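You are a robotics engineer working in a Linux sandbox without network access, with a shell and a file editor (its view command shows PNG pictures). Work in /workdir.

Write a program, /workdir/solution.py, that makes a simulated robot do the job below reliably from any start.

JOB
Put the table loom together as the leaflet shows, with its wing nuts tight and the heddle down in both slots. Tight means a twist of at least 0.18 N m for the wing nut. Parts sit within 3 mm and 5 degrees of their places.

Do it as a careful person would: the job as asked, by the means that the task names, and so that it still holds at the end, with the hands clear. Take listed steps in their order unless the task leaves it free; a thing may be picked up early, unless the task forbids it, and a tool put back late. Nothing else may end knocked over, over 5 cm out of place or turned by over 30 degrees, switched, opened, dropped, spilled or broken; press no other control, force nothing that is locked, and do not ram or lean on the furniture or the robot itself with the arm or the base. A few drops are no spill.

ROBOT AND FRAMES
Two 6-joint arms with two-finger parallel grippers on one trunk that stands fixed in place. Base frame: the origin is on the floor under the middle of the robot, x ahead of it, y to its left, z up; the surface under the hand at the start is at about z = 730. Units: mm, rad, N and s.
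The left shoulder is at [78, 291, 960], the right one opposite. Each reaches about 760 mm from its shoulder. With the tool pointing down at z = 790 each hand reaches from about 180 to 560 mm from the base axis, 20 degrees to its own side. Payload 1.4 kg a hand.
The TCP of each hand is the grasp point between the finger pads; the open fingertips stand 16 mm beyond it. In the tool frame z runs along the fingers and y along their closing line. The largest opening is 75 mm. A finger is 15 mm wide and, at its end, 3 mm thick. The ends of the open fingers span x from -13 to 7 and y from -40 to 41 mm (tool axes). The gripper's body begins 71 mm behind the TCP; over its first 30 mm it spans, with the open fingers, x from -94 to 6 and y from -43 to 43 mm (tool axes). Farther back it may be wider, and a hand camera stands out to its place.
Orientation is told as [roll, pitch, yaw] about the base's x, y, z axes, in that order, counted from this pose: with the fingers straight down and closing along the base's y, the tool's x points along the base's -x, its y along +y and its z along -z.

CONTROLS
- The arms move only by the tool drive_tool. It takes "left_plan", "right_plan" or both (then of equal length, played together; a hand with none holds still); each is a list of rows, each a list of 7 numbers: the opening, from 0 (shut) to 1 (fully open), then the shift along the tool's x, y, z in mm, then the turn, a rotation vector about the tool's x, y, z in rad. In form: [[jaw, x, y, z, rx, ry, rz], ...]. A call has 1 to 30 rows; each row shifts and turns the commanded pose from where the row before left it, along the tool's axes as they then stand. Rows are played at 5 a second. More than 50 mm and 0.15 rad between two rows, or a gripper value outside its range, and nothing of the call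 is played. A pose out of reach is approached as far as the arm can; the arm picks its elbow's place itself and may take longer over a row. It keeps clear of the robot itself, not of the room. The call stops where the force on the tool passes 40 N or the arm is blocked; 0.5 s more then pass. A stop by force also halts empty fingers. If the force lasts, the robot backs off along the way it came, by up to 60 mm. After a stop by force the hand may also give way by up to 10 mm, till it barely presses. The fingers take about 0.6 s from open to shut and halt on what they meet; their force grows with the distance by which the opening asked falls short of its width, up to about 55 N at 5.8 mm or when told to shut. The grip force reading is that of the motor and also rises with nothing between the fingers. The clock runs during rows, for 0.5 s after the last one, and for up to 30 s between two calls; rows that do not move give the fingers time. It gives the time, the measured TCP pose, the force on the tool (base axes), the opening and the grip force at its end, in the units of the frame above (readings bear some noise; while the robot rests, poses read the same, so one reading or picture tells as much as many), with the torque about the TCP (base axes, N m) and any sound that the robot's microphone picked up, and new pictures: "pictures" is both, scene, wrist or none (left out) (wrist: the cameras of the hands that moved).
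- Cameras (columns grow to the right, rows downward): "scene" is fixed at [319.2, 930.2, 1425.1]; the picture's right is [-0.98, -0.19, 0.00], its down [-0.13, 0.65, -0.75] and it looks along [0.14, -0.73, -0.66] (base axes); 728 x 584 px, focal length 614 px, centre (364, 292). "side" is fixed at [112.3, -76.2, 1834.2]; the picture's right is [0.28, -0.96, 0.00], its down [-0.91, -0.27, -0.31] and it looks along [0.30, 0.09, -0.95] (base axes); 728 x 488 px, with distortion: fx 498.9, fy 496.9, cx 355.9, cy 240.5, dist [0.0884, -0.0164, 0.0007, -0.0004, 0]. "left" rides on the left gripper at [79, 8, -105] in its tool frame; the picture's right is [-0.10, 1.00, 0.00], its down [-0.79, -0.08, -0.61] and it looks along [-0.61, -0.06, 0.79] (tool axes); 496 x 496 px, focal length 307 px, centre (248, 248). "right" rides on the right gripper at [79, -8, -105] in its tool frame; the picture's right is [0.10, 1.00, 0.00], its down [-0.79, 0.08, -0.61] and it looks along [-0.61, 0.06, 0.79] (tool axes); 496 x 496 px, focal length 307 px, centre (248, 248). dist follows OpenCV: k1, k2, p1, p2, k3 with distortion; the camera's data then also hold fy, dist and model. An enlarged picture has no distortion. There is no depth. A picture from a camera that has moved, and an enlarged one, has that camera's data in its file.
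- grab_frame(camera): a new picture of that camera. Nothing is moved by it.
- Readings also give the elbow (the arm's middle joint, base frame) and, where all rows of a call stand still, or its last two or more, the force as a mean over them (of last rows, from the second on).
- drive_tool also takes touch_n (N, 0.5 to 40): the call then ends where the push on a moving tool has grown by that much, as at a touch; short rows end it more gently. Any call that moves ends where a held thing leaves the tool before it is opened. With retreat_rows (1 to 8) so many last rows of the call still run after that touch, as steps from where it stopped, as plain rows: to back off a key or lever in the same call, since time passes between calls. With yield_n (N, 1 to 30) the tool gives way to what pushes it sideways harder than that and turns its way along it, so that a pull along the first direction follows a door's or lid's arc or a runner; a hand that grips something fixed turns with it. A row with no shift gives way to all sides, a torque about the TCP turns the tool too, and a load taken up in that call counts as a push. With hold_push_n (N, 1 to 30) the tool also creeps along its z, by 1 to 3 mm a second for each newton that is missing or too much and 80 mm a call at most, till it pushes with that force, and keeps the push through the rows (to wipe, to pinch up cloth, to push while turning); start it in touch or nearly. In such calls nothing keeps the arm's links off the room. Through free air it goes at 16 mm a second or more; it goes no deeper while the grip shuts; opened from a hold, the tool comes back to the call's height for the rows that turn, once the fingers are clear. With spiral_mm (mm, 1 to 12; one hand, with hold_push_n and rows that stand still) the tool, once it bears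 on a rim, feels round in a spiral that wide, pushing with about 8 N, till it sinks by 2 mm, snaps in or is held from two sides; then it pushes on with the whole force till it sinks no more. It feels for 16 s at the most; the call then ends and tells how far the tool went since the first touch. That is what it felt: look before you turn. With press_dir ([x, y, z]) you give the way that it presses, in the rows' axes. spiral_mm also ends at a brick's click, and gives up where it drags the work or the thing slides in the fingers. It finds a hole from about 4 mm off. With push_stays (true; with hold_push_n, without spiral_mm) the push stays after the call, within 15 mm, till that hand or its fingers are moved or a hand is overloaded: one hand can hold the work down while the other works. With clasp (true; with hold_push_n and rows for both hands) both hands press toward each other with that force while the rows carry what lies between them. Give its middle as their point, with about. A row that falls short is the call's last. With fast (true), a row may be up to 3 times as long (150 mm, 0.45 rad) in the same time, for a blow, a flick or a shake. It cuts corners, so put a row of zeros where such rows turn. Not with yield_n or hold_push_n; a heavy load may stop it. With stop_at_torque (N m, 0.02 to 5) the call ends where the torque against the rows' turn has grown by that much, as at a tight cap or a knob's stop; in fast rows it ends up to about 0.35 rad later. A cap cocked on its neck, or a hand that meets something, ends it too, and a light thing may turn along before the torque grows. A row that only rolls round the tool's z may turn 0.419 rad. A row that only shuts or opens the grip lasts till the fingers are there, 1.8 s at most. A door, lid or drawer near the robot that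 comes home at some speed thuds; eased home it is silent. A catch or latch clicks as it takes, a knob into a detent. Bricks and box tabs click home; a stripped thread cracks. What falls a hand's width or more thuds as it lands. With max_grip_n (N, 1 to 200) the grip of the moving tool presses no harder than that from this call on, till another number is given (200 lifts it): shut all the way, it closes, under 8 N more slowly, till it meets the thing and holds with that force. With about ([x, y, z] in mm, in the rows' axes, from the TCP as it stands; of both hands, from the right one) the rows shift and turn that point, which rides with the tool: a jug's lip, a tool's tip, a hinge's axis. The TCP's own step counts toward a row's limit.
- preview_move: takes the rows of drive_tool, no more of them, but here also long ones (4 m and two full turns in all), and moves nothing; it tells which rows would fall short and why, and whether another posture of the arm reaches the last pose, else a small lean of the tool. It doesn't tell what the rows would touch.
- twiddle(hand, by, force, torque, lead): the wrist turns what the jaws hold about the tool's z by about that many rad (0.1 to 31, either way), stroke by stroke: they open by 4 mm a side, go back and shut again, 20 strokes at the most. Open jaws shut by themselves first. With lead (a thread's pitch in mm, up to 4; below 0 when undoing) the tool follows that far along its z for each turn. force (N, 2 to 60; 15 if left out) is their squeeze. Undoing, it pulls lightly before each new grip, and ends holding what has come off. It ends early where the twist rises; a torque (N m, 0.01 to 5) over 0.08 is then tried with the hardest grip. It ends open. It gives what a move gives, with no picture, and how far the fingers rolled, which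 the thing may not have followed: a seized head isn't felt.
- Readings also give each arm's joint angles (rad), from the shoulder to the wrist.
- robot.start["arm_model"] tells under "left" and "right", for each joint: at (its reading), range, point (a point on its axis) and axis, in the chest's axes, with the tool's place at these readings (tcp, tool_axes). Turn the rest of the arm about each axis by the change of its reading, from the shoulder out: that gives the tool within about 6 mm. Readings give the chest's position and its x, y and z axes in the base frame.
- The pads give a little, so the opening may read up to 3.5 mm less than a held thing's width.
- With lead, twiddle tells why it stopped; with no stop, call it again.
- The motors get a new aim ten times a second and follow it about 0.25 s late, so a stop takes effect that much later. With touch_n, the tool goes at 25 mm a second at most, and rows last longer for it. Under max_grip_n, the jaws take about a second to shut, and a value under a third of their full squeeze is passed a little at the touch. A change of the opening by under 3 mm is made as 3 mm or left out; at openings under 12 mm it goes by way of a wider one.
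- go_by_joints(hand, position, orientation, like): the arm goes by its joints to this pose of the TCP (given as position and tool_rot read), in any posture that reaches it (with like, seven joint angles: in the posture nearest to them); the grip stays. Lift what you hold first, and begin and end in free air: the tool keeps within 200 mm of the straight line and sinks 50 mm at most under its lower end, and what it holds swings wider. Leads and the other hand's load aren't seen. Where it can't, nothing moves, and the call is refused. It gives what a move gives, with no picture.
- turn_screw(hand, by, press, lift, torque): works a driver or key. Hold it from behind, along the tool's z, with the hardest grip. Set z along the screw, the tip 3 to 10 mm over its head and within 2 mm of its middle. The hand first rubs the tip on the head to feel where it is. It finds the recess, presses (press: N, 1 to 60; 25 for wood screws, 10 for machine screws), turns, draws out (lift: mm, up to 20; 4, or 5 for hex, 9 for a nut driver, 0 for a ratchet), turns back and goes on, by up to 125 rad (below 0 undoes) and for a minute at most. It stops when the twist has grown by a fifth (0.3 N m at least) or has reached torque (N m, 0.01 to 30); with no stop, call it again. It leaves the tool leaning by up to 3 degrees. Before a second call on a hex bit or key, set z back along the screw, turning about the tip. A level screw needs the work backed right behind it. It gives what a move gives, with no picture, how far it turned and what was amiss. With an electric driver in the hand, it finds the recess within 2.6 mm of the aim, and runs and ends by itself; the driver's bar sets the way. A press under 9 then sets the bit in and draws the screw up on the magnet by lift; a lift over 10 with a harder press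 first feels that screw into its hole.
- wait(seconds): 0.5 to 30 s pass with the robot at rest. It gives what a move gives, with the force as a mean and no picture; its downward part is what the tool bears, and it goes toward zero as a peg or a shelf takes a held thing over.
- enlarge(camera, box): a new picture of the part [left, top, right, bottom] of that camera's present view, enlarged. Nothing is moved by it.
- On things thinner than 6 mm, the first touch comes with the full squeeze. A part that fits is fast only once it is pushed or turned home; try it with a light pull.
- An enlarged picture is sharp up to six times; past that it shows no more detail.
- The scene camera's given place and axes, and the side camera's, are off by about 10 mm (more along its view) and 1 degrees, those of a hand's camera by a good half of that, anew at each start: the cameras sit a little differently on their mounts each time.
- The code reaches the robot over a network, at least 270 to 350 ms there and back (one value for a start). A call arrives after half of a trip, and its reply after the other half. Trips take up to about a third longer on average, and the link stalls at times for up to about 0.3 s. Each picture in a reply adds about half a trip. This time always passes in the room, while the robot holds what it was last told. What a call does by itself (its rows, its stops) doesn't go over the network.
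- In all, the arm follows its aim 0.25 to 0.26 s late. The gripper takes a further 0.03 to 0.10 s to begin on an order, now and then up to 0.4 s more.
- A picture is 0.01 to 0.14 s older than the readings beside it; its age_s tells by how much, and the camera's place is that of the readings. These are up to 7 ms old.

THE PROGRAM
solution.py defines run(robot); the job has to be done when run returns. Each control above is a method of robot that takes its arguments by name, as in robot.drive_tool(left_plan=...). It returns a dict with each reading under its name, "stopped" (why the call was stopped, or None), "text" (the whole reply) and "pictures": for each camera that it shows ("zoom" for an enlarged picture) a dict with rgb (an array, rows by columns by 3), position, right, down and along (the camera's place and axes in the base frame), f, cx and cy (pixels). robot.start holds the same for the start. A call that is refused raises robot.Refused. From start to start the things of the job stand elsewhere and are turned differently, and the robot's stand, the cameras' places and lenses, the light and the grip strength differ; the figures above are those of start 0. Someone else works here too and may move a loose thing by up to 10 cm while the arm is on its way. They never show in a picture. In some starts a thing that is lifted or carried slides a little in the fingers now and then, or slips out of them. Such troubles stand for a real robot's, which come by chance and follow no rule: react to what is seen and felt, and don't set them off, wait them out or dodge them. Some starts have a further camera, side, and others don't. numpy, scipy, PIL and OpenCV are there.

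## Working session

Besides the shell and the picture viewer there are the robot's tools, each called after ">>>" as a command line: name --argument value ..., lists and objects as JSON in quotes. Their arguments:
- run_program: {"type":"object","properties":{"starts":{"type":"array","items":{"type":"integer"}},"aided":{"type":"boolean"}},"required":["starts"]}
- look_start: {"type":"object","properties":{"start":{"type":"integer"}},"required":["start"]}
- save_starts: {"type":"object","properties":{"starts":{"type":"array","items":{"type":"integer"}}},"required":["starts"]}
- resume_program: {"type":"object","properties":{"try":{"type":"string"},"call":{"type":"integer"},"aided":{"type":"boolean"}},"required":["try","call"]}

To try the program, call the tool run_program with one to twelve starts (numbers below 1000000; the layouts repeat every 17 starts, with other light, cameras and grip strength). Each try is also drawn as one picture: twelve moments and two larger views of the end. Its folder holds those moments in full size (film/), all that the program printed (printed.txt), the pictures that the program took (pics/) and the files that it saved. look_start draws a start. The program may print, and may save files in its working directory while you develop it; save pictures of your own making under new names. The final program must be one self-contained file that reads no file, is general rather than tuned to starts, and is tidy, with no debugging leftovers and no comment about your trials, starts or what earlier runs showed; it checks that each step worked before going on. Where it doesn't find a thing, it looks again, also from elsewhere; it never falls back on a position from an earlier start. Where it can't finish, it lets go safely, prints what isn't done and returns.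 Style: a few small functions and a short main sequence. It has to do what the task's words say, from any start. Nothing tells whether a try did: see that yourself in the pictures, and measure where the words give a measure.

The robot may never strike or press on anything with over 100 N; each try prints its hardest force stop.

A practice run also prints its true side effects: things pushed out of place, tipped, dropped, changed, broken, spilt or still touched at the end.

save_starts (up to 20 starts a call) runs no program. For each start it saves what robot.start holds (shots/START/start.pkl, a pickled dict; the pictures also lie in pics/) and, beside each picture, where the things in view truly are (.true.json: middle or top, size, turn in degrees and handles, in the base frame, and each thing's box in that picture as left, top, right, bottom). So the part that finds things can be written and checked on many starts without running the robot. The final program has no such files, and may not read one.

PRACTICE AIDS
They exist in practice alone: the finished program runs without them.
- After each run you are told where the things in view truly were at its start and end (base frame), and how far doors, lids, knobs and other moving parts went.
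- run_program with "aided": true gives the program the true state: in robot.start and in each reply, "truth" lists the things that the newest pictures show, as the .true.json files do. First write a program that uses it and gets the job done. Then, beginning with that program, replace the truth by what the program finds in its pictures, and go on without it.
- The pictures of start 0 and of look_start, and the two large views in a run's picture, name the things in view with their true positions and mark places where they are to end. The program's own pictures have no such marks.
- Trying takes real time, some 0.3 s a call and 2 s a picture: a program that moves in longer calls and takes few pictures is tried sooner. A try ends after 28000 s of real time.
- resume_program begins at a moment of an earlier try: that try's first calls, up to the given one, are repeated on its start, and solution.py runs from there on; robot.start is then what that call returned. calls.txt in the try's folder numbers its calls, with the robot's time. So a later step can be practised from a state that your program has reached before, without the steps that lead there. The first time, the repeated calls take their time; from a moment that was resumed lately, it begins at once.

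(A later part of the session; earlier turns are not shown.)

```bash
cd /workdir; cat src/f_calib.py src/g_find.py src/h_bench.py
```

```text
# ---------------------------------------------------------------- calibration

def white_of(views):
    """The camera's colour cast, from the commonest tint among the bright pixels."""
    pixels = np.log(np.vstack([v.rgb[:200:3, ::3].reshape(-1, 3) for v in views]) + 10.0)
    pixels = pixels[(pixels.min(1) > np.log(90)) & (pixels.max(1) < np.log(260))]
    pixels -= pixels.mean(1, keepdims=True)
    white = np.zeros(3)
    for radius in (0.16, 0.1, 0.06, 0.04):
        white = np.median(pixels[norm(pixels - white) < radius], axis=0)
    return white


def sight(view, T, H, noise):
    """A measured camera pose in the frame of the thing seen, and the matrix that weighs its error."""
    covariance = np.linalg.inv(H) + np.diag(np.repeat(noise, 3) ** 2)
    return view, inv(T) @ view.pose, np.linalg.cholesky(np.linalg.inv(covariance)).T


def adjust(arms, bed, bed_sights, hand_sights):
    """Finds the arms' errors and the bed's pose that explain the sights best."""
    def residual(x):
        for arm, errors in zip(arms, x[3:].reshape(2, -1)):
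            arm.errors = errors * Arm.SPREAD
        T = shift(x[0], x[1], TABLE, x[2] / 100)
        misses = [W @ untwist(inv(T @ C) @ v.arm.pose(v.q) @ v.arm.mount()) for v, C, W in bed_sights]
        misses += [W @ untwist(inv(C) @ v.arm.mount()) for v, C, W in hand_sights]
        return np.concatenate([x[3:], *(m / (1 + m @ m / 16) ** 0.25 for m in misses)])

    start = np.concatenate([(*bed[:2, 3], 100 * yaw_of(bed)), *(a.errors / Arm.SPREAD for a in arms)])
    x = least_squares(residual, start, method="lm", max_nfev=300, xtol=1e-6, ftol=1e-4).x
    residual(x)
    return shift(x[0], x[1], TABLE, x[2] / 100)


def bed_sights(views, bed):
    spread, sights = [15] * 3 + [0.06] * 3, []
    for view in views:
        view.update()
        rough = fit([view], SHAPES["bed top"], bed, spread, view.pose, (), (30, 24, 18, 12, 8, 6, 4, 3), "pale")[0]
        T, quality, H = max((fit([view], SHAPES["bed"], X, spread, view.pose, (), (4, 3, 2, 2, 1.5, 1.2, 1, 1))
                             for X in (rough, bed)), key=lambda r: r[1])
        QS.append(quality)  #dbg
        if quality > 0.55:
            sights.append(sight(view, T, H, (0.7, 0.002)))
    return sights


def hand_sight(view):
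    hand, spread = hand_shape(round(view.gap)), [3, 3, 5, 0.007, 0.007, 0.007]
    T = fit([view], hand, view.tool, spread, view.pose, (), (20, 16, 12, 8, 5, 3), "black floor")[0]
    T, quality, H = fit([view], hand, T, spread, view.pose)
    return quality, sight(view, T, H, (0.3, 0.003))


def facing(views, bed):
    """The bed's pose, turned so that its red mark and its brass pins are where they belong."""
    def marks(T):
        spots = [("red", (0, -100), 20), ("brass", (66, -39), 28), ("brass", (-66, -39), 28)]
        return sum(overhead(views, colour, apply(T, table_grid(at, (10, 10))), z).sum() for colour, at, z in spots)
    return max(bed, bed @ shift(yaw=PI), key=marks)


# ---------------------------------------------------------------- finding parts

LOOKS = {  # main colours, further colours at the rim, and the heights between which the body lies
    "bed top": ("pale", "", 18, 20), "loom": ("pale wood red brown", "", 18, 20),
    "shuttle": ("red teal", "brown", 6, 16), "riser": ("black", "", 2, 14),
    "rail": ("wood", "pale", 6, 18), "beam": ("red", "brown", 6, 16), "nut": ("brass", "wood", 2, 14),
    "block": ("brown", "red", 8, 34), "heddle": ("wood", "", 56, 68),
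}
COUNTS = {"shuttle": 1, "riser": 4, "rail": 2, "beam": 2, "nut": 4, "block": 2, "heddle": 1}
CELL = 2.5
LYING = (6, 6, 0.1, 0.001, 0.001, 0.25)


def table_grid(centre, half):
    axes = [np.arange(c - h, c + h, CELL) for c, h in zip(centre, half)]
    return np.stack(np.meshgrid(*axes, [0.0], indexing="ij"), 3)[:, :, 0]


GRID = table_grid((510, 80), (370, 640))


def overhead(views, colours, grid, z):
    """How much of these colours the views show at a level, as if seen from straight above."""
    total, weights, points = 0, 0.01, grid + (0, 0, z)
    for view in views:
        u, ray = np.float32(view.project(points)), points - view.pose[:3, 3]
        steep = (ray[..., 2] ** 2 / (ray * ray).sum(2)) ** 3
        weight = cv2.remap(view.clear(), u, None, cv2.INTER_LINEAR) * steep
        total, weights = total + weight * cv2.remap(view.share(colours), u, None, cv2.INTER_LINEAR), weights + weight
    return np.float32(total / weights)


def silhouette(things, grid, margin):
    """The cells of a grid that the things cover from above, grown by a margin."""
    mask = np.zeros(grid.shape[:2], np.uint8)
    for shape, T, *_ in things:
        for solid in shape.solids:
            corners = np.int32((apply(T, solid) - grid[0, 0])[:, 1::-1] / CELL * 16)
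            cv2.fillConvexPoly(mask, cv2.convexHull(corners), 1, shift=4)
    size = 2 * int(margin / CELL) + 1
    return np.float32(cv2.dilate(mask, cv2.getStructuringElement(cv2.MORPH_ELLIPSE, (size, size))))


def footprint(shape, yaw, margin):
    """A shape's silhouette as a filter kernel."""
    half = CELL * int((norm(shape.skin[:, :2]).max() + 20) / CELL)
    return silhouette([(shape, shift(yaw=yaw))], table_grid((1e-3, 1e-3), (half + 1e-3, half + 1e-3)), margin)


def candidates(kind, views, level, count):
    """The likeliest poses of a kind: its colour within its outline, and none around it."""
    (colours, _, low, high), shape = LOOKS[kind], SHAPES[kind]
    level += STAND * (kind == "heddle")
    own = sum(overhead(views, colours, GRID, level + z) for z in (low, high)) / 2
    on_table = level == TABLE and kind in COUNTS
    around = overhead(views, "table", GRID, TABLE + high / 2) if on_table else 1 - own
    yaws = [0.0] if kind == "riser" else np.arange(0, PI, min(0.26, 7 / shape.radius))
    scores = []
    for yaw in yaws:
        inside, near, far = (footprint(shape, yaw, margin) for margin in (0, 5, 13))
        scores.append(cv2.filter2D(own, -1, inside / inside.sum(), borderType=cv2.BORDER_CONSTANT)
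                      * cv2.filter2D(around, -1, (far - near) / (far - near).sum(), borderType=cv2.BORDER_CONSTANT))
    score, turn, found = np.max(scores, 0), np.argmax(scores, 0), []
    while len(found) < count and score.max() > 0.08:
        at = np.unravel_index(score.argmax(), score.shape)
        found.append((shift(*GRID[at][:2], level, yaws[turn[at]]), score[at]))
        local = np.abs(apply(inv(found[-1][0]), GRID)[..., :2])
        score[(local < np.abs(shape.skin[:, :2]).max(0) + 12).all(2)] = 0
    return found


def best_views(views, kind, T, count):
    def worth(view):
        ray = T[:3, 3] - view.pose[:3, 3]
        return outline(view, SHAPES[kind], T, ())[1].sum() * ray[2] ** 2 / norm(ray) ** 3
    return sorted(views, key=worth, reverse=True)[:count]


def match(kind, views, T, others=()):
    """Fits a lying part that is roughly at T. Gives the pose and how well colour and edges agree."""
    shape, colours, results = SHAPES[kind], " ".join(LOOKS[kind][:2]), []
    for yaw in np.arange(4) * PI / 4 if kind in ("nut", "block") else [0]:
        X = T @ shift(yaw=yaw)
        if kind == "heddle":
            X, agree, _ = fit(views, shape, X, LYING[:5] + (0.05,), others=others, reaches=(8, 6, 4, 3, 2, 2))
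        else:
            X, agree, _ = fit(views, shape, X, LYING, others=others, reaches=(8, 6, 4, 3, 3, 2), colour=colours)
        results.append((agree, X))
    agree, X = max(results, key=lambda r: r[0])
    X, quality, _ = fit(views, shape, X, LYING, others=others, reaches=(3, 2, 2))
    return X, np.sqrt(agree * quality)


def find(views, wanted, free, level):
    """The wanted numbers of parts that lie at a level, on free cells of the grid. The surest come first."""
    scored, found = [], []
    for kind, count in wanted.items():
        for T, score in candidates(kind, views, level, count + 4) if count else []:
            X, quality = match(kind, best_views(views, kind, T, 3), T)
            scored.append((quality ** 0.7 * score ** 0.3, kind, X))
    for quality, kind, X in sorted(scored, key=lambda r: -r[0]):
        cells = silhouette([(SHAPES[kind], X)], GRID, 0)
        if quality > 0.2 and (cells * free).sum() > 0.75 * cells.sum():
            if sum(k == kind for k, _ in found) < wanted[kind]:
                found.append((kind, X))
                free = free * (1 - cells)
            note("found" if found[-1][1] is X else "spare", kind, X[:3, 3].round(), round(quality, 2))  #dbg
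    return found


# ---------------------------------------------------------------- the bench

SURVEY = [(215, 400, 1000, 0), (370, 400, 1020, 0.1), (430, 370, 1060, 0.45),
          (430, 130, 1060, 0.45), (360, 130, 1010, 0.1), (215, 130, 1000, 0)]
BED_VIEWS = [(330, 0, 0), (290, 1.3, 0), (300, 0, 0.5), (360, -0.6, 0.2), (290, -1.3, 0)]
CRUISE = TABLE + 118


def raised(T, z):
    return shift(z=z) @ T


def flat(T, z=TABLE):
    return shift(*T[:2, 3], z, yaw_of(T))


def turns(count):
    return np.array([shift(yaw=2 * PI * i / count) for i in range(count)])


def nearest(kind, T, old):
    """Of the poses that look the same as T, the one nearest to the old one."""
    change = yaw_of(old) - yaw_of(T)
    return T @ shift(yaw=change if kind == "riser" else change - wrap(change, PI))


def reachable(arm, X):
    """X, moved level as far as is needed to bring it into reach and clear of the robot."""
    inward = (arm.chain.foot - X[:3, 3])[:2]
    for _ in range(50):
        q = arm.joints(X)
        if q[2] < arm.chain.straight() + 0.2 or q[3] > arm.limits()[1][3] - 0.06:
            X = shift(*(4 * np.sign(q[1]) * inward / norm(inward))) @ X
        elif arm.leeway(X) < 6:
            X = shift(4) @ X
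        else:
            break
    return X


def view_pose(arm, target, distance, roll=0.0, lean=0.0):
    """A tool pose from which the camera has the target in the clear part of its picture."""
    out = target - arm.chain.foot
    for more in np.arange(0, 1.0, 0.1):
        R = rot((0, 0, np.arctan2(out[1], out[0]))) @ rot((0, -lean - more, 0)) @ rot((0, 0, roll)) @ DOWN
        X = frame(target - R @ (arm.lens[:3, 3] + distance * np.array([-0.34, 0, 0.94])), R)
        if arm.slack(X) > 0.08:
            return X


def look(arm, T=None, half=None):
    """A view from where the arm is; with T, an enlarged one that reaches half mm around T."""
    if T is None:
        return View(arm, arm.snap())
    x, y, z = apply(inv(arm.pose() @ arm.mount()), T[:3, 3])
    size = np.clip(arm.optics["f"] * half / z, 42, 248)
    u = np.clip(np.array([x, y]) / z * arm.optics["f"] + 248, size, 496 - size)
    return View(arm, arm.snap(np.r_[u - size, u + size]))


class Part:
    """A thing on the table: its kind, its pose, and its seat on the bed once it is there."""

    def __init__(self, kind, pose):
        self.kind, self.shape, self.pose = kind, SHAPES[kind], pose
        self.seat, self.tight, self.on_stand = None, False, kind == "heddle"
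        self.moves = self.tightenings = 0


class Bench:
    """The arms and all that is known about the things in front of them."""

    def __init__(self, robot):
        self.arms = [Arm(robot, "left"), Arm(robot, "right")]
        self.parts, self.bed = [], Part("bed", np.eye(4))
        self.loom, self.bare, self.mishaps = self.bed.shape, None, []
        self.busy, self.carried = None, None  # the arm over the table; the plan for what it holds

    def loose(self, *kinds):
        return [p for p in self.parts if p.seat is None and p.kind in (kinds or COUNTS)]

    def seated(self, *kinds):
        return [p for p in self.parts if p.seat is not None and p.kind in (kinds or COUNTS)]

    def things(self, *but):
        """Shape, pose and a margin of doubt for the bed, the parts and the heddle's stand."""
        stands = [(SHAPES["stand"], flat(p.pose), 1.0) for p in self.parts if p.on_stand and p not in but]
        return stands + [(p.shape, p.pose, 1.0) for p in (self.bed, *self.parts) if p not in but]

    def set_bed(self, T):
        self.bed.pose = flat(T)
        for part in self.seated():
            part.pose = self.bed.pose @ part.seat

    def fix(self, part, seat):
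        """Notes that a part is in a seat, or with None that it is not. Firm ones serve as landmarks."""
        part.seat = seat
        self.set_bed(self.bed.pose)
        firm = [(p.shape, p.seat) for p in self.seated("shuttle", "riser", "rail", "beam", "block")]
        self.loom = joined([(self.bed.shape, np.eye(4)), *firm])

    def lose(self, part):
        self.parts.remove(part)
        self.fix(part, None)
        raise Trouble(f"the {part.kind} is not where it should be")

    def doubt(self, arm, X):
        """What speaks against a pose: the mishaps that the arm has had in or near it."""
        return sum(2 * np.exp(-(norm((X - M)[:2, 3]) / 40) ** 2 - (norm(rotvec(inv(M) @ X)) / 0.4) ** 2)
                   for other, M in self.mishaps if other is arm)

    def park(self, arm):
        side = np.sign(arm.chain.foot[1])
        self.travel(arm, tool_pose((200, 430 * side, 1000), 0.6 * side))
        self.busy = None

    def travel(self, arm, X):
        """Goes to X over everything on the table."""
        if self.busy not in (None, arm):
            self.park(self.busy)
        self.busy = arm
        load = [apply(self.carried.held, self.carried.part.shape.skin)] if self.carried else []
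        points = np.vstack([*hand_shape(75, True).solids, *load])

        def high(T):
            return reachable(arm, raised(T, max(0, CRUISE - apply(T, points)[:, 2].min())))

        for _ in range(3):
            start = arm.pose(arm.goal)
            a, b = arm.joints(high(start)), arm.joints(high(X))
            across = [arm.joints(high(arm.pose(q))) for q in np.linspace(a, b, int(np.abs(b - a).max() / 0.085) + 2)]
            if arm.follow(arm.straight(start, high(start), 25) + across[1:] + arm.straight(high(X), X, 25)):
                return arm.trim()
            if arm.reply["stopped"]:
                break
            if norm((arm.pose() - X)[:3, 3]) < 20:
                return
        raise Trouble("the arm was stopped on its way")

    def views(self, arm, poses):
        found = []
        for X in poses:
            if X is not None:
                self.travel(arm, reachable(arm, X))
                found.append(look(arm))
        return found

    def survey(self, arm, attempt):
        """Views of an arm's half of the table; each attempt takes them from somewhat elsewhere."""
        side, ahead, aside = np.sign(arm.chain.foot[1]), 25 - 25 * np.cos(2 * attempt), 30 * np.sin(1.2 * attempt)
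        arm.jaw = 1.0
        return self.views(arm, [tool_pose((x + ahead, y * side + 50 + aside, z), 0, tilt) for x, y, z, tilt in SURVEY])

    def circle_bed(self, arm, ways):
        return self.views(arm, [view_pose(arm, self.bed.pose[:3, 3] + (0, 0, 18), *way) for way in ways])

    def spot_bed(self, views):
        """Finds the bed by its colours, turned as nearly as before as its outline allows."""
        kind = "loom" if self.seated("rail") else "bed top"
        spots = candidates(kind, views, TABLE, 1)
        if not spots:
            raise Trouble("the bed is not found")
        T = spots[0][0]
        if self.bare is not None:
            T = T @ shift(yaw=PI / 2 * round((yaw_of(self.bed.pose) - yaw_of(T)) / (PI / 2)))
        return flat(fit(views, SHAPES[kind], T, (20, 20, 1, 0.004, 0.004, 0.2), None, (), (30, 24, 18, 12), LOOKS[kind][0])[0])

    def calibrate(self, views):
        """Calibrates the arms and their cameras on the bare bed, and so finds its exact pose."""
        hands = []
        for arm in self.arms:
            own = [v for v in views if v.arm is arm]
            arm.white = white_of(own)
            hands += [s for _, s in sorted(map(hand_sight, own), key=lambda r: -r[0])[:2]]
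        self.set_bed(self.spot_bed(views))
        views = views + [view for arm in self.arms[::-1] for view in self.circle_bed(arm, BED_VIEWS)]
        for ways in (turns(4)[:2], turns(1), turns(1)):
            sights, bed = max(((bed_sights(views, T), T) for T in self.bed.pose @ ways), key=lambda r: len(r[0]))
            if len(sights) < 6:
                raise Trouble("the bed is not found")
            bed = adjust(self.arms, bed, sights, hands)
            for view in views:
                view.update()
            self.set_bed(facing(views, bed))
            note("bed", self.bed.pose[:2, 3], 57.3 * yaw_of(self.bed.pose), len(sights))  #dbg
        if min(sum(view.arm is arm for view, *_ in sights) for arm in self.arms) < 4:
            raise Trouble("a camera does not show the bed well enough")

    def locate(self, views, hiding=()):
        """The bed's pose as these views show it, with their small errors of height and tilt."""
        others = [*((p.shape, p.pose, 1.5) for p in self.seated("nut", "heddle")), *hiding]
        T, quality, _ = search(views, self.loom, self.bed.pose, (4, 4, 3, 0.012, 0.012, 0.012), (12, 12, 0, 0, 0, 0.024),
                               frame(views[0].tool[:3, 3]), others)
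        note("   bed", quality, untwist(inv(self.bed.pose) @ T) * DEG)  #dbg
        record("locate", self, views, hiding=[(o[1]) for o in hiding], result=T, quality=quality)  #dbg
        if quality < 0.3:
            show(views[0], [(self.loom, T)])  #dbg
            raise Trouble("the bed is not where it was")
        self.set_bed(T)
        return T

    def refind_bed(self, views):
        """Finds the bed again, near its last place or else where its colours are."""
        view = best_views(views, "bed", self.bed.pose, 1)
        spread, span = (12, 12, 5, 0.02, 0.02, 0.06), (16, 16, 0, 0, 0, 0.07)
        fits = [search(view, self.loom, T, spread, span) for T in (self.bed.pose, self.spot_bed(views))]
        self.set_bed(max(fits, key=lambda r: r[2])[0])
        self.locate(view)

    def explore(self, attempt):
        """Looks the table over for the bed, the loose parts and bare places."""
        for arm in self.arms:
            self.park(arm)
        views = [view for arm in self.arms for view in self.survey(arm, attempt)]
        if self.bare is None:
            self.calibrate(views)
        else:
            views += self.circle_bed(self.busy, BED_VIEWS[:3])
            self.refind_bed(views)
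        self.parts = [p for p in self.parts if p.pose[2, 3] > TABLE + 15 or (p.kind == "heddle" and not p.on_stand)]
        bed, free = silhouette([(self.bed.shape, self.bed.pose)], GRID, 0), 1 - silhouette(self.things(self.bed), GRID, 0)
        for level, area in (TABLE, 1 - bed), (TABLE + 20, bed):  # what is missing on the table may have fallen on the bed
            wanted = {kind: count - sum(p.kind == kind for p in self.parts) for kind, count in COUNTS.items()}
            self.parts += [Part(kind, T) for kind, T in find(views, wanted, free * area, level)]
        table = overhead(views, "table", GRID, TABLE) - overhead(views, "edge", GRID, TABLE) / 2
        self.bare = np.maximum(cv2.GaussianBlur(table, (0, 0), 1) > 0.45, silhouette(self.things(), GRID, 22))
        cv2.imwrite(f"bare{attempt}.png", np.uint8(self.bare * 255 - 100 * silhouette(self.things(), GRID, 0)))  #dbg
```

```bash
cd /workdir; for s in 1700 1717 1734; do tail -12 runs/043_start$s/notes.txt | cut -c1-160; done; python mont.py tmp/m.png 3 0.9 runs/043_start17{00,17,34}/show_003.jpg; cat src/i_plan.py
```

```text
  show 1
inspect nut [-1.16 -1.65  0.96] -2.99 0.66 0.52
  show 2
at grasp [-1.83  0.61 -0.14] [-0.05  0.5  -0.97] F [-9.8, -3.0, 2.5]
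gripped 7.8 8.89
lifted 7.8
   held 0.49 [ 2.79 -1.06 -1.23  0.69  2.19 -8.46] 7.8
down [ 8.19  7.23  7.53  2.34 -2.15 -0.2 ] F [-3.2, -2.4, 6.6]
inspect nut [-3.09  3.68  0.4 ] 6.49 0.16 0.13
  show 3
TROUBLE the nut is not where it should be call 73 bed[427, 194, 770] -96/0; riser[474, 21, 737] 82/0; riser[318, -149, 737] 143/0; riser[478, -78, 737] -104/0; 
END bed[427, 194, 770] -96/0; riser[474, 21, 737] 82/0; riser[318, -149, 737] 143/0; riser[478, -78, 737] -104/0; riser[400, -36, 737] -21/0; rail[574, 489, 746
inspect nut [-0.46 -2.12  0.7 ] -0.06 0.67 0.5
  show 2
at grasp [-1.47 -1.72 -0.81] [-1.06 -0.72 -1.79] F [-6.5, -3.4, 2.2]
gripped 7.5 8.89
lifted 7.5
   held 0.55 [ 3.36 -0.81 -1.23  0.09  1.68 -8.29] 7.5
down [ 4.83  3.79  3.22  1.65 -1.42  0.01] F [-4.0, -2.6, 6.0]
inspect nut [1.1  0.78 2.61] -4.89 0.65 0.59
  show 3
TRUE ['nut[343, 40, 739] 180/0']
NOW [345.69  44.84] ['nut[343, 40, 739] 180/0']
END bed[427, 194, 770] -96/0; riser[474, 21, 737] 82/0; riser[318, -149, 737] 143/0; riser[478, -78, 737] -104/0; riser[400, -36, 737] -21/0; rail[574, 489, 746
inspect nut [-0.62 -2.86 -0.13] -1.77 0.7 0.54
  show 2
at grasp [-1.2  -0.99 -1.3 ] [-1.65 -0.62 -2.64] F [-6.8, -3.2, 2.8]
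gripped 7.6 8.89
lifted 7.6
   held 0.51 [ 2.91 -0.97 -1.76  0.22  2.25 -5.86] 7.6
down [ 5.82  5.95  3.34  1.99 -1.48  0.06] F [-1.3, -1.0, 5.3]
inspect nut [3.74 3.22 2.33] -3.86 0.66 0.58
  show 3
TRUE ['nut[346, 43, 739] -180/0']
NOW [349.29  49.43] ['nut[346, 43, 739] -180/0']
END bed[427, 194, 770] -96/0; riser[474, 21, 737] 82/0; riser[318, -149, 737] 143/0; riser[478, -78, 737] -104/0; riser[400, -36, 737] -21/0; rail[574, 489, 746
# ---------------------------------------------------------------- choosing grasps

SEATS = {  # the leaflet's steps: places on the bed, and the height above them at which a part engages
    "shuttle": ([shift(0, -39, 20)], 14),
    "riser": ([shift(*at, 20) for at in BOLTS], 59),
    "rail": ([shift(105 * a, 0, 34, PI / 2) for a in SIDES], 45),
    "beam": ([shift(0, 85 * a, 52) for a in SIDES], 27),
    "nut": ([shift(*at, 74) for at in BOLTS], 5),
    "block": ([shift(105 * a, 0, 52, PI / 2) for a in SIDES], 14),
    "heddle": ([shift(0, 0, 30)], 14),
}
GRIPS = {  # height of the pinch, and its offsets toward the camera, the best first
    "shuttle": (7, (20, 0, -20)), "riser": (6, (0,)), "rail": (8, (25, 40, 10, -15)), "beam": (7, (36, 50, 15, -20, -50)),
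    "nut": (5.5, (0,)), "wing": (15.5, (14,)), "block": (18, (0,)), "heddle": (60, (48, 65)),
}
TILTS = (0, 0.15, 0.3, 0.45, 0.6, -0.2, -0.4)
STEEP = (0.75, 0.88)
LEANS = (0.15, -0.15, 0.3, -0.3, 0.45, -0.45, 0.6, -0.6)
PINCH = shift(1, 0, -10)


class Grasp:
    """Where the tool is in a part's frame, how wide and deep it takes the part, and how awkward that is."""

    def __init__(self, kind, offset, tilt, yaw, lean):
        skin = SHAPES[kind].skin[SHAPES[kind].skin[:, 2] > GRIPS[kind][0] - 4.5]
        G = shift(-offset, 0, GRIPS[kind][0], yaw) @ frame(R=rot((lean, 0, 0))) @ tool_pose((0, 0, 0), 0, tilt) @ PINCH
        self.width = np.ptp(apply(inv(G), skin)[:, 1])
        self.opening = min(75, self.width + {"heddle": 36, "wing": 16}.get(kind, 20))
        lowest = min(apply(G, tip)[:, 2].min() for tip in hand_shape(round(self.opening)).solids[:2])
        self.pose, self.depth = raised(G, max(0, 1.2 - lowest)), skin[:, 2].max() - max(1.2, lowest)
        self.cost = 0.15 * GRIPS[kind][1].index(offset) + 1.5 * abs(tilt) + 6 * abs(lean) + abs(np.sin(2 * yaw)) + 0.2 * abs(yaw)
        self.cost = {"heddle": self.cost / 3.5, "wing": 3 + self.cost / 5}.get(kind, self.cost)  # these need slack above all
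        self.settled = self  # leaning pads may turn the part flat against them
        if lean and kind != "wing":
            self.settled = Grasp(kind, offset, tilt, yaw, 0)


@cache
def grasps(kind, rough):
    """The grasps of a kind. Rough ones only serve to move a part about on the table."""
    small = SHAPES[kind].radius < 60
    yaws = [0, PI / 2] if kind == "block" else [0]
    if rough and kind in ("nut", "block"):
        yaws += [step * PI / 8 for step in (1, -1, 2, -2, 3, -3)]
    tilts, leans = TILTS + STEEP * rough, LEANS[:4 if small else None] * rough
    if kind == "heddle":  # it has no other place to stand, and the camera must see its end
        tilts, leans = TILTS[:4], LEANS
    found = [Grasp(kind, *way) for way in product(GRIPS[kind][1], tilts, yaws, (0, *leans))]
    if rough and kind == "nut":  # the pads lie along the slanting edges of the nearer wing, which reaches farthest
        found += [Grasp("wing", 14, tilt, side * PI / 2 + yaw, -side * lean)
                  for tilt, side, yaw, lean in product(STEEP, SIDES, (0, 0.2, -0.2), (0.58, 0.66))]
    return found


def ease(arm, X, rise):
    """The arm's slack at X and that far above it; ample slack counts no more than enough."""
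    slack = arm.slack(X)
    return slack if slack < 0 else min(slack, arm.slack(raised(X, rise)), (arm.leeway(X) - 4) / 100, 0.3)


def strain(slack):
    return np.log(0.3 / slack)


def room(X, gap, things):
    """The least distance between the hand at X and the table or a thing."""
    hand = hand_shape(round(gap), True)
    return min(apply(X, hand.skin)[:, 2].min() - TABLE + 1, *(clearance(hand, X, *t[:2]) for t in things))


class Plan:
    """An arm, a grasp, and the poses in which a part is taken up and put down."""

    def __init__(self, arm, part, grasp, source, target, cost):
        self.arm, self.part, self.grasp, self.source, self.target, self.cost = arm, part, grasp, source, target, cost
        self.gripped = self.held = None  # the part's pose in the tool frame: when it was taken, and as last seen

    def to(self, target, cost):
        return Plan(self.arm, self.part, self.grasp, self.source, target, self.cost + cost)

    def ease(self, pose, rise):
        return min(ease(self.arm, pose @ grasp.pose, rise) for grasp in {self.grasp, self.grasp.settled})

    def has_room(self, bench, pose, more=()):
        things = [*bench.things(self.part), (self.part.shape, pose), *more]
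        return room(raised(pose, 3) @ self.grasp.pose, self.grasp.opening, things) > 3.5


def takes(bench, part, pose, rough=False):
    """The ways in which an arm reaches the part at that pose, without a target yet; the best first."""
    found = []
    for arm, grasp, turn in product(bench.arms, grasps(part.kind, rough), turns(16 if part.kind == "riser" else 2)):
        slack = ease(arm, pose @ turn @ grasp.pose, 10) if distance(arm, pose) < 800 else 0
        if slack > 0.02:
            found.append(Plan(arm, part, grasp, pose @ turn, None,
                              grasp.cost + 0.4 * strain(slack) + bench.doubt(arm, pose @ turn @ grasp.pose)))
    return sorted(found, key=lambda p: p.cost)


def direct_plan(bench, part, pose, seat):
    """The best way to bring a part from that pose to a seat in one go, or None."""
    targets = bench.bed.pose @ seat @ turns(16 if part.kind in ("riser", "nut") else 2)
    found, tried = [], set()
    for take in takes(bench, part, pose):
        if found and take.cost > found[0].cost:
            break
        if (take.arm, take.grasp) not in tried and take.has_room(bench, take.source):
            tried.add((take.arm, take.grasp))
            slacks = [take.ease(T, SEATS[part.kind][1] + 14) for T in targets]
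            plans = [take.to(T, 0.05 * abs(take.arm.joints(X)[5]) + 0.6 * strain(slack) + bench.doubt(take.arm, X))
                     for T, X, slack in zip(targets, targets @ take.grasp.pose, slacks) if slack > 0.05]
            found += islice((p for p in sorted(plans, key=lambda p: p.cost) if p.has_room(bench, p.target)), 1)
            found.sort(key=lambda p: p.cost)
    return found[0] if found else None


def free_spots(bench, part, avoid=()):
    """Poses in which the part would lie on bare table, clear of everything else."""
    taken, spots = np.maximum(1 - bench.bare, silhouette([*bench.things(part), *avoid], GRID, 8)), []
    for yaw in np.arange(8) * PI / 8:
        blocked = cv2.filter2D(taken, -1, footprint(part.shape, yaw, 18))[::8, ::8]
        spots += [shift(x, y, TABLE, yaw + half) for x, y, _ in GRID[::8, ::8][blocked < 2] for half in (0, PI)]
    return spots


def distance(arm, T):
    return norm((T[:3, 3] - arm.chain.foot)[:2])


def drop_spots(bench, take, spots, user):
    """The spots at which a taken part can be put down, those handiest for the next user first."""
    spots = sorted(spots, key=lambda T: abs(distance(user, T) - 370) + 0.5 * abs(distance(take.arm, T) - 400))
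    return (T for T in spots if distance(take.arm, T) < 700 and take.ease(T, 25) > 0.12 and take.has_room(bench, T))


def service(arm, kind, place):
    """The arm's slack when it puts a part in at that place with the best of the plainer grasps."""
    return max(ease(arm, place @ turn @ grasp.pose, SEATS[kind][1] + 14) - grasp.cost / 20
               for grasp, turn in product(grasps(kind, False), turns(2)) if grasp.cost < 1.2)


def relay_plan(bench, part, seat, avoid=()):
    """The best way to move a part to a free spot from which its seat is easier to reach, or None."""
    place = bench.bed.pose @ seat
    user = max(bench.arms, key=lambda arm: service(arm, part.kind, place) - distance(arm, place) / 1e4)
    spots, found = free_spots(bench, part, avoid) if part.kind != "heddle" else [], []
    for take in islice((t for t in takes(bench, part, part.pose, True) if t.has_room(bench, t.source)), 4):
        for T in islice(drop_spots(bench, take, spots, user), 0, 30, 3):
            onward = direct_plan(bench, part, T, seat)
            found.append(take.to(T, (onward.cost if onward else 1.5 + distance(user, T) / 100) - take.ease(T, 25)))
    return min(found, key=lambda p: p.cost, default=None)
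```

```bash
cd /workdir; cat src/j_work.py
```

```text
# ---------------------------------------------------------------- picking and placing

def inspect(bench, arm, part):
    """Measures a lying part from where the arm is, unless other things hide it."""
    others, view, shape = bench.things(part), look(arm), part.shape
    if outline(view, shape, part.pose, others)[1].sum() < 0.4 * outline(view, shape, part.pose, ())[1].sum():
        note("hidden", part.kind)  #dbg
        return
    shape = SHAPES["heddle on stand"] if part.on_stand else shape
    spread = (5, 5, 0.1 if shape is SHAPES["heddle"] else 4, 0.001, 0.001, 0.25)
    fits = []
    for guess in (raised(part.pose, z) for z in (0, -10, 10)):  # at full stretch the arm's height is less sure
        fits += [search([view], shape, X, spread, (9, 7, 0, 0, 0, 4 / shape.radius), None, others)
                 for X in (guess, match(part.kind, [view], guess, others)[0])]
        T, quality, _ = max(fits, key=lambda r: r[2])
        if quality > 0.5 or distance(arm, part.pose) < 560:
            break
    record("inspect", bench, [view], kind=part.kind, pose=part.pose, result=T, quality=quality); sharp = 0  #dbg
    if shape.radius < 60:
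        view = look(arm, T, shape.radius + 15)
        T, sharp, _ = fit([view], shape, T, spread, None, others, (8, 6, 4, 3, 2, 2, 1.5))
        quality = max(quality, sharp)
    note("inspect", part.kind, (T - part.pose)[:3, 3], 57.3 * wrap(yaw_of(T) - yaw_of(part.pose), PI), quality, sharp)  #dbg
    show(view, [(shape, T)], others)  #dbg
    if quality < 0.3:
        bench.lose(part)
    part.pose = nearest(part.kind, flat(T, T[2, 3]), part.pose)


def stroke(arm, X, depth):
    """Rises, comes straight down on X and goes on by depth. Alike strokes meet alike friction."""
    here, top = arm.pose(arm.goal), reachable(arm, raised(X, 14))
    a, b = (reachable(arm, raised(T, max(top[2, 3], here[2, 3]) - T[2, 3])) for T in (here, top))
    path = arm.straight(here, a, 6) + arm.straight(a, b, 12) + arm.straight(b, top, 9) + [arm.joints(top)]
    arm.follow(path + arm.straight(top, X, 4) + arm.straight(X, raised(X, -depth), 3))


def count_move(part):
    part.moves += 1
    if part.moves > 6:
        raise Trouble(f"the {part.kind} gets no nearer to its place")


def reach_for(bench, plan):
    """Brings the open fingers down around the part, correcting by sight."""
    arm, part, grasp = plan.arm, plan.part, plan.grasp
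    part.pose, arm.jaw = plan.source, 1.0
    bench.travel(arm, reachable(arm, raised(part.pose @ grasp.pose, grasp.depth + 45)))
    inspect(bench, arm, part)
    arm.jaw, level, aim = grasp.opening / 75, part.pose[2, 3], np.zeros(3)
    stroke(arm, reachable(arm, raised(part.pose @ grasp.pose, grasp.depth + 18)), 8)
    for _ in range(4):
        aim = np.clip(aim + 0.8 * (arm.miss() - aim), (-9, -9, 0), (9, 9, 18))
        stroke(arm, frame(aim) @ raised(part.pose @ grasp.pose, grasp.depth), grasp.depth)
        short = (arm.pose() - part.pose @ grasp.pose)[2, 3] - 1.5  # the table may stop the fingertips early
        part.pose = raised(part.pose, np.clip(short, 0, max(0, level + 6 - part.pose[2, 3])) * (part.kind != "heddle"))
        inspect(bench, arm, part)
        miss = (part.pose @ grasp.pose - arm.pose())[:3, 3]
        note("at grasp", miss, arm.miss(), "F", arm.reply[arm.side + "_force"])  #dbg
        if norm(miss[:2]) < 1.8 + part.shape.radius / 50 and abs(miss[2]) < 3:
            return
    if norm(miss) > 6:
        raise Trouble(f"the hand does not get at the {part.kind}")


def pick(bench, plan):
    """Takes the part and lifts it."""
    arm, part, grasp = plan.arm, plan.part, plan.grasp
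    note("PLAN", part.kind, arm.side, part.pose[:2, 3].round(), plan.target[:3, 3].round(), plan.grasp.cost, plan.cost, "call", arm.robot.n, "t", time.time() % 10000)  #dbg
    count_move(part)
    reach_for(bench, plan)
    miss = untwist(inv(arm.pose()) @ part.pose @ grasp.pose)
    plan.gripped = plan.held = twist(miss * (1, 0, 1, 0, 1, 0)) @ inv(grasp.pose)
    arm.grip(0, 200 if grasp.settled is grasp or part.shape.radius > 60 else 10)
    note("gripped", arm.gap, grasp.width)  #dbg
    bench.carried, part.on_stand = plan, False
    arm.move(reachable(arm, raised(part.pose @ grasp.pose, 35)), step=6)
    arm.grip(0)
    note("lifted", arm.gap)  #dbg
    settle(plan)


def settle(plan):
    """Tells by the finger gap whether the carried part is still there, and whether it has turned flat against the pads."""
    if plan.arm.gap < 3:
        raise Trouble(f"the {plan.part.kind} is not in the hand")
    if plan.arm.gap < plan.grasp.settled.width + 0.3 and plan.grasp is not plan.grasp.settled:
        plan.gripped = plan.held = plan.gripped @ plan.grasp.pose @ inv(plan.grasp.settled.pose)
        plan.grasp = plan.grasp.settled


def bar_end(view, T):
    """The heddle's pose, slid along its bar to the first sharp change of colour on the way out to the near end."""
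    side, steps = np.sign(apply(inv(T), view.pose[:3, 3])[0]), np.arange(-12, 10, 0.25)
    strip = view.project(apply(T, box(side * (116 + steps), range(-2, 3), [68]))).reshape(-1, 5, 2)
    colour = cv2.remap(np.log(view.rgb + np.float32(20)), np.float32(strip), None, cv2.INTER_CUBIC,
                       borderMode=cv2.BORDER_REPLICATE).mean(1)
    change = norm(colour[4:] - colour[:-4])
    sharp = np.flatnonzero(change > max(0.15, 4 * np.median(change[:20])))
    note("   end", side, change[::2].round(2)[sharp[0] // 2 - 2:][:12] if len(sharp) else None, steps[sharp[:1]] + .5)  #dbg
    return T @ shift(side * steps[sharp[0] + 2 + change[sharp[0]:][:5].argmax()]) if len(sharp) else T


def see_held(plan):
    """Measures the carried part in the hand, where it may have slid. Gives the views."""
    settle(plan)
    arm, kind, shape = plan.arm, plan.part.kind, plan.part.shape
    views = [look(arm)]
    tool = views[0].tool
    pivot = tool @ inv(PINCH)
    if shape.radius < 60:
        views.append(look(arm, tool @ plan.held, shape.radius + 25))
    else:
        pivot[:3, :3] = (tool @ plan.gripped)[:3, :3]
    if kind == "heddle":  # seen edge-on, it shows neither its height nor its pitch
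        T, quality, _ = search(views, shape, tool @ plan.gripped, (0.1, 0.7, 0.1, 0.003, 0.001, 0.015), (0, 1, 0, 0, 0, 0), pivot)
        T = bar_end(views[0], T)
    else:
        spread, span = (3, 0.7, 2, 0.015, 0.04, 0.2 if kind == "nut" else 0.015), (5 if shape.radius < 60 else 12, 1, 4, 0, 0.06, 0)
        T, quality, _ = search(views, shape, tool @ plan.gripped, spread, span, pivot)
    note("   held", quality, untwist(inv(tool) @ T @ plan.grasp.pose) * DEG, arm.gap)  #dbg
    plan.held = inv(tool) @ T
    return views


def measure(bench, plan):
    """Measures the carried part in the hand and the bed. Gives the bed's pose as the camera sees it now."""
    views = see_held(plan)
    shape, T = plan.part.shape, views[0].tool @ plan.held
    bed = bench.locate(views, [(shape, T, 2.0)])
    show(views[-1], [(shape, T), (bench.loom, bed)], [(shape, T, 0.0)])  #dbg
    record("measure", bench, views, kind=plan.part.kind, gripped=plan.gripped, held=plan.held, grasp=plan.grasp.pose, target=plan.target, result=bed)  #dbg
    return bed


def heights(part, T):
    """The heights of the part's two ends when it is at T."""
    return apply(T, np.outer(SIDES, (max(0, part.shape.skin[:, 0].max() - 17), 0, 0)))[:, 2]


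def press_home(plan, place):
    """Slides a part down its bolts or pins; where it sticks, eases it and rocks it a little. Gives the height left."""
    arm, held = plan.arm, plan.held
    for attempt in range(4):
        here = inv(place) @ arm.pose() @ held
        rock = twist(np.r_[0, 0, 0, np.cos(2.4 * attempt), np.sin(2.4 * attempt) / 2, 0] * 0.012 * attempt)
        over = place @ shift(*here[:2, 3] / 2, here[2, 3] + 4 * (attempt > 0), yaw_of(here) / 2) @ rock
        if attempt:
            arm.move(over @ inv(held), step=3)
        arm.move(raised(over, place[2, 3] - over[2, 3] - 6) @ inv(held), step=4, touch_n=14)
        left = heights(plan.part, inv(place) @ arm.pose() @ held).max()
        note("home", attempt, untwist(inv(place) @ arm.pose() @ held) * DEG, "F", arm.reply[arm.side + "_force"], bool(arm.reply["stopped"]))  #dbg
        if left < 3.5 + 1.5 * attempt:
            break
    return left


def approach(bench, plan, gate, height):
    """Carries the part to that height over a gate on the bed. Gives the gate's pose as the camera sees it."""
    aside = shift(35 * (plan.part.shape.radius < 60))
    bench.travel(plan.arm, reachable(plan.arm, raised(bench.bed.pose @ gate @ inv(plan.held) @ aside, height)))
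    return measure(bench, plan) @ gate


def thread(bench, plan, seat):
    """Lowers the carried part in strokes until its holes take the bolts or pins, and slides it home. True if it went.

    Where it comes to rest on their tips instead, that height tells the camera's error of depth.
    """
    arm, part, rests, top = plan.arm, plan.part, [], -2.0
    depth = SEATS[part.kind][1]
    gate = raised(seat, depth)
    aim = approach(bench, plan, gate, 60)
    stroke(arm, raised(aim @ inv(plan.held), 20), 13)  # ends in free air, and so shows how the arm lags
    note("lag", arm.miss())  #dbg
    aim = frame(np.clip(arm.miss(), -9, 9)) @ aim
    for attempt in range(18):
        used = plan.held
        stroke(arm, aim @ inv(used), 13)
        bed = measure(bench, plan)
        tool = inv(bed @ gate) @ arm.pose()
        here, off = tool @ plan.held, untwist(tool @ used)
        height = heights(part, here).max()
        note("stroke", part.kind, attempt, untwist(here) * DEG, heights(part, here), "F", arm.reply[arm.side + "_force"], "err", true_error(bench, bed))  #dbg
        if height < top - min(5.0, 0.6 * depth):
            if norm(here[:2, 3]) < 5 and (part.kind == "nut" or press_home(plan, bed @ seat) < 0.4 * depth):
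                return True
        elif height < 5:
            rests.append(height)
            top = sorted(rests)[len(rests) // 2]
        ray = here[:3, 3] - (tool @ arm.mount())[:3, 3]
        bias = ray[:2] / min(ray[2], -0.7 * norm(ray)) * top * (part.shape.radius < 60 and bool(rests))
        x, y, turn = 0.7 * max(0, attempt - 1) ** 0.5 * np.cos(attempt * np.array([2.4, 2.4, 1.0]) - (0, PI / 2, 0))
        aim = aim @ shift(*((x, y) + bias - off[:2]), 0, turn / 250 - off[5])
    return False


def sound(bench, plan, seat, height):
    """Presses the heddle onto the bottoms of the slots, which tells its height in the hand. Gives its offset along them."""
    arm = plan.arm
    arm.move(raised(arm.pose(arm.goal), -21 - height), step=3)
    bed = measure(bench, plan)
    tool = inv(bed @ seat) @ arm.pose()
    note("sound", untwist(tool @ plan.held) * DEG, "F", arm.reply[arm.side + "_force"], "err", true_error(bench, bed))  #dbg
    plan.gripped = plan.gripped @ shift(z=-(tool @ plan.held)[2, 3])
    see_held(plan)
    note("sounded", untwist(tool @ plan.held) * DEG, "err", true_error(bench, bed))  #dbg
    return (tool @ plan.held)[0, 3]


def hang(bench, plan, seat):
    """Lowers the heddle between the blocks and into their slots, lining it up at each stage. True if it went."""
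    arm, gate, ears, stages, bias = plan.arm, raised(seat, SEATS["heddle"][1]), shift(z=50), [70, 30, 0], 0.0
    aim = approach(bench, plan, gate, 85) @ ears
    for attempt in range(20):
        stroke(arm, raised(aim @ inv(plan.held @ ears), stages[0]), 13)
        bed = measure(bench, plan)
        here = inv(bed @ gate @ ears) @ arm.pose() @ plan.held @ ears
        ends = heights(plan.part, here) - stages[0]
        x, y, height = here[0, 3] + bias, here[1, 3], ends.max()
        note("stroke heddle", stages[0], untwist(here) * DEG, heights(plan.part, here), "F", arm.reply[arm.side + "_force"], "err", true_error(bench, bed))  #dbg
        if height > 9:
            break
        if stages[0] == 30 and height > -4 and np.ptp(ends) > 2:  # a corner of the frame rests on a block
            bias += 4 * np.sign(ends[1] - ends[0])
            aim = aim @ shift(-4 * np.sign(ends[1] - ends[0]))
        elif stages[0]:
            aim = aim @ shift(-0.8 * x, -0.8 * y, 0, -0.8 * yaw_of(here))
            if norm((x, y)) < 1.8 + attempt / 10:
                stages.pop(0)
        elif height > -6:  # an ear rests on a block
            aim = aim @ shift(0, -0.6 * y, 0, -0.6 * yaw_of(here))
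        elif abs(sound(bench, plan, seat, height)) > 1.2 + attempt / 20:
            aim, bias = aim @ shift(-0.7 * here[0, 3]), 0.0
        else:
            return True
    return False


def let_go(bench, arm, opening):
    arm.move(raised(arm.pose(), -1), step=3)
    arm.grip(opening)
    bench.carried = None
    arm.move(reachable(arm, raised(arm.pose(), 45)), step=8)


def glances(bench, arm, part):
    """Views of a part: one from where the arm is, then two from elsewhere."""
    arm.grip(75)
    yield look(arm)
    for roll in (1.2, -1.2):
        yield from bench.views(arm, [view_pose(arm, part.pose[:3, 3] + (0, 0, 20), 190 + part.shape.radius / 2, roll)])


def misfit(bench, view, part):
    """The pose of a part relative to its seat as the view shows it, or None if it is not seen there."""
    place, others = bench.locate([view]) @ part.seat, bench.things(part)
    if part.kind == "heddle":
        T, quality, _ = search([view], part.shape, place, (4, 2, 0.1, 0.02, 0.001, 0.02), (8, 3, 0, 0, 0, 0.02), None, others)
        T = bar_end(view, T)
    else:
        fits = [(*fit([view], part.shape, raised(place, z), (2, 2, 2, 0.02, 0.02, 0.03), None, others, (6, 4, 3, 2, 1.5))[:2], z)
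                for z in np.arange(0, SEATS[part.kind][1] + 5, 8)]
        T, quality, _ = max(fits, key=lambda r: r[1] - 0.1 * (r[2] > 0))
    note("misfit", part.kind, quality, untwist(inv(place) @ T) * DEG, view.arm.robot.near(place, part.kind))  #dbg
    show(view, [(part.shape, T)], others); record("misfit", bench, [view], kind=part.kind, seat=part.seat, result=T, quality=quality)  #dbg
    return inv(place) @ T if quality > 0.35 else None


def sits(part, off):
    if part.kind == "heddle":
        return abs(off[0, 3]) < 2.1 and abs(off[1, 3]) + 100 * abs(yaw_of(off)) < 3
    return heights(part, off).max() < 4 + SEATS[part.kind][1] / 10 and norm(off[:2, 3]) < 4


def fit_in(bench, plan):
    """Carries out a plan whose target is a seat, and looks whether the part sits there. If not, it counts as loose."""
    arm, part, seat = plan.arm, plan.part, inv(bench.bed.pose) @ plan.target
    pick(bench, plan)
    if not (hang if part.kind == "heddle" else thread)(bench, plan, seat):
        arm.move(raised(arm.pose(), 30), step=5)
        raise Trouble(f"the {part.kind} does not go on")
    bench.fix(part, seat)
    let_go(bench, arm, plan.grasp.opening)
    if part.kind != "nut":
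        askew = None
        for view in glances(bench, arm, part):
            off = misfit(bench, view, part)
            if off is not None and sits(part, off):
                return
            askew = off if askew is None else askew
        if askew is None:
            bench.lose(part)
        bench.fix(part, None)
        part.pose = flat(part.pose @ askew, (part.pose @ askew)[2, 3])


def put_down(bench, target):
    """Sets the carried part on the table."""
    plan = bench.carried
    arm, part = plan.arm, plan.part
    bench.travel(arm, reachable(arm, raised(target @ inv(plan.held), 25)))
    see_held(plan)
    target = target @ shift(yaw=yaw_of(inv(target) @ arm.pose() @ plan.held))
    stroke(arm, raised(target @ inv(plan.held), 3), 10)
    note("down", untwist(inv(target) @ arm.pose() @ plan.held) * DEG, "F", arm.reply[arm.side + "_force"])  #dbg
    part.pose = flat(arm.pose() @ plan.held, target[2, 3])
    let_go(bench, arm, plan.grasp.opening)
    inspect(bench, arm, part)
    part.pose = flat(part.pose, target[2, 3])
    note("TRUE", arm.robot.near(part.pose, part.kind))  #dbg


def relay(bench, part, seat, avoid=()):
    """Moves a part to a better place on the table."""
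    plan = relay_plan(bench, part, seat, avoid)
    if plan is None:
        rake(bench, part)
    else:
        pick(bench, plan)
        put_down(bench, plan.target)
```

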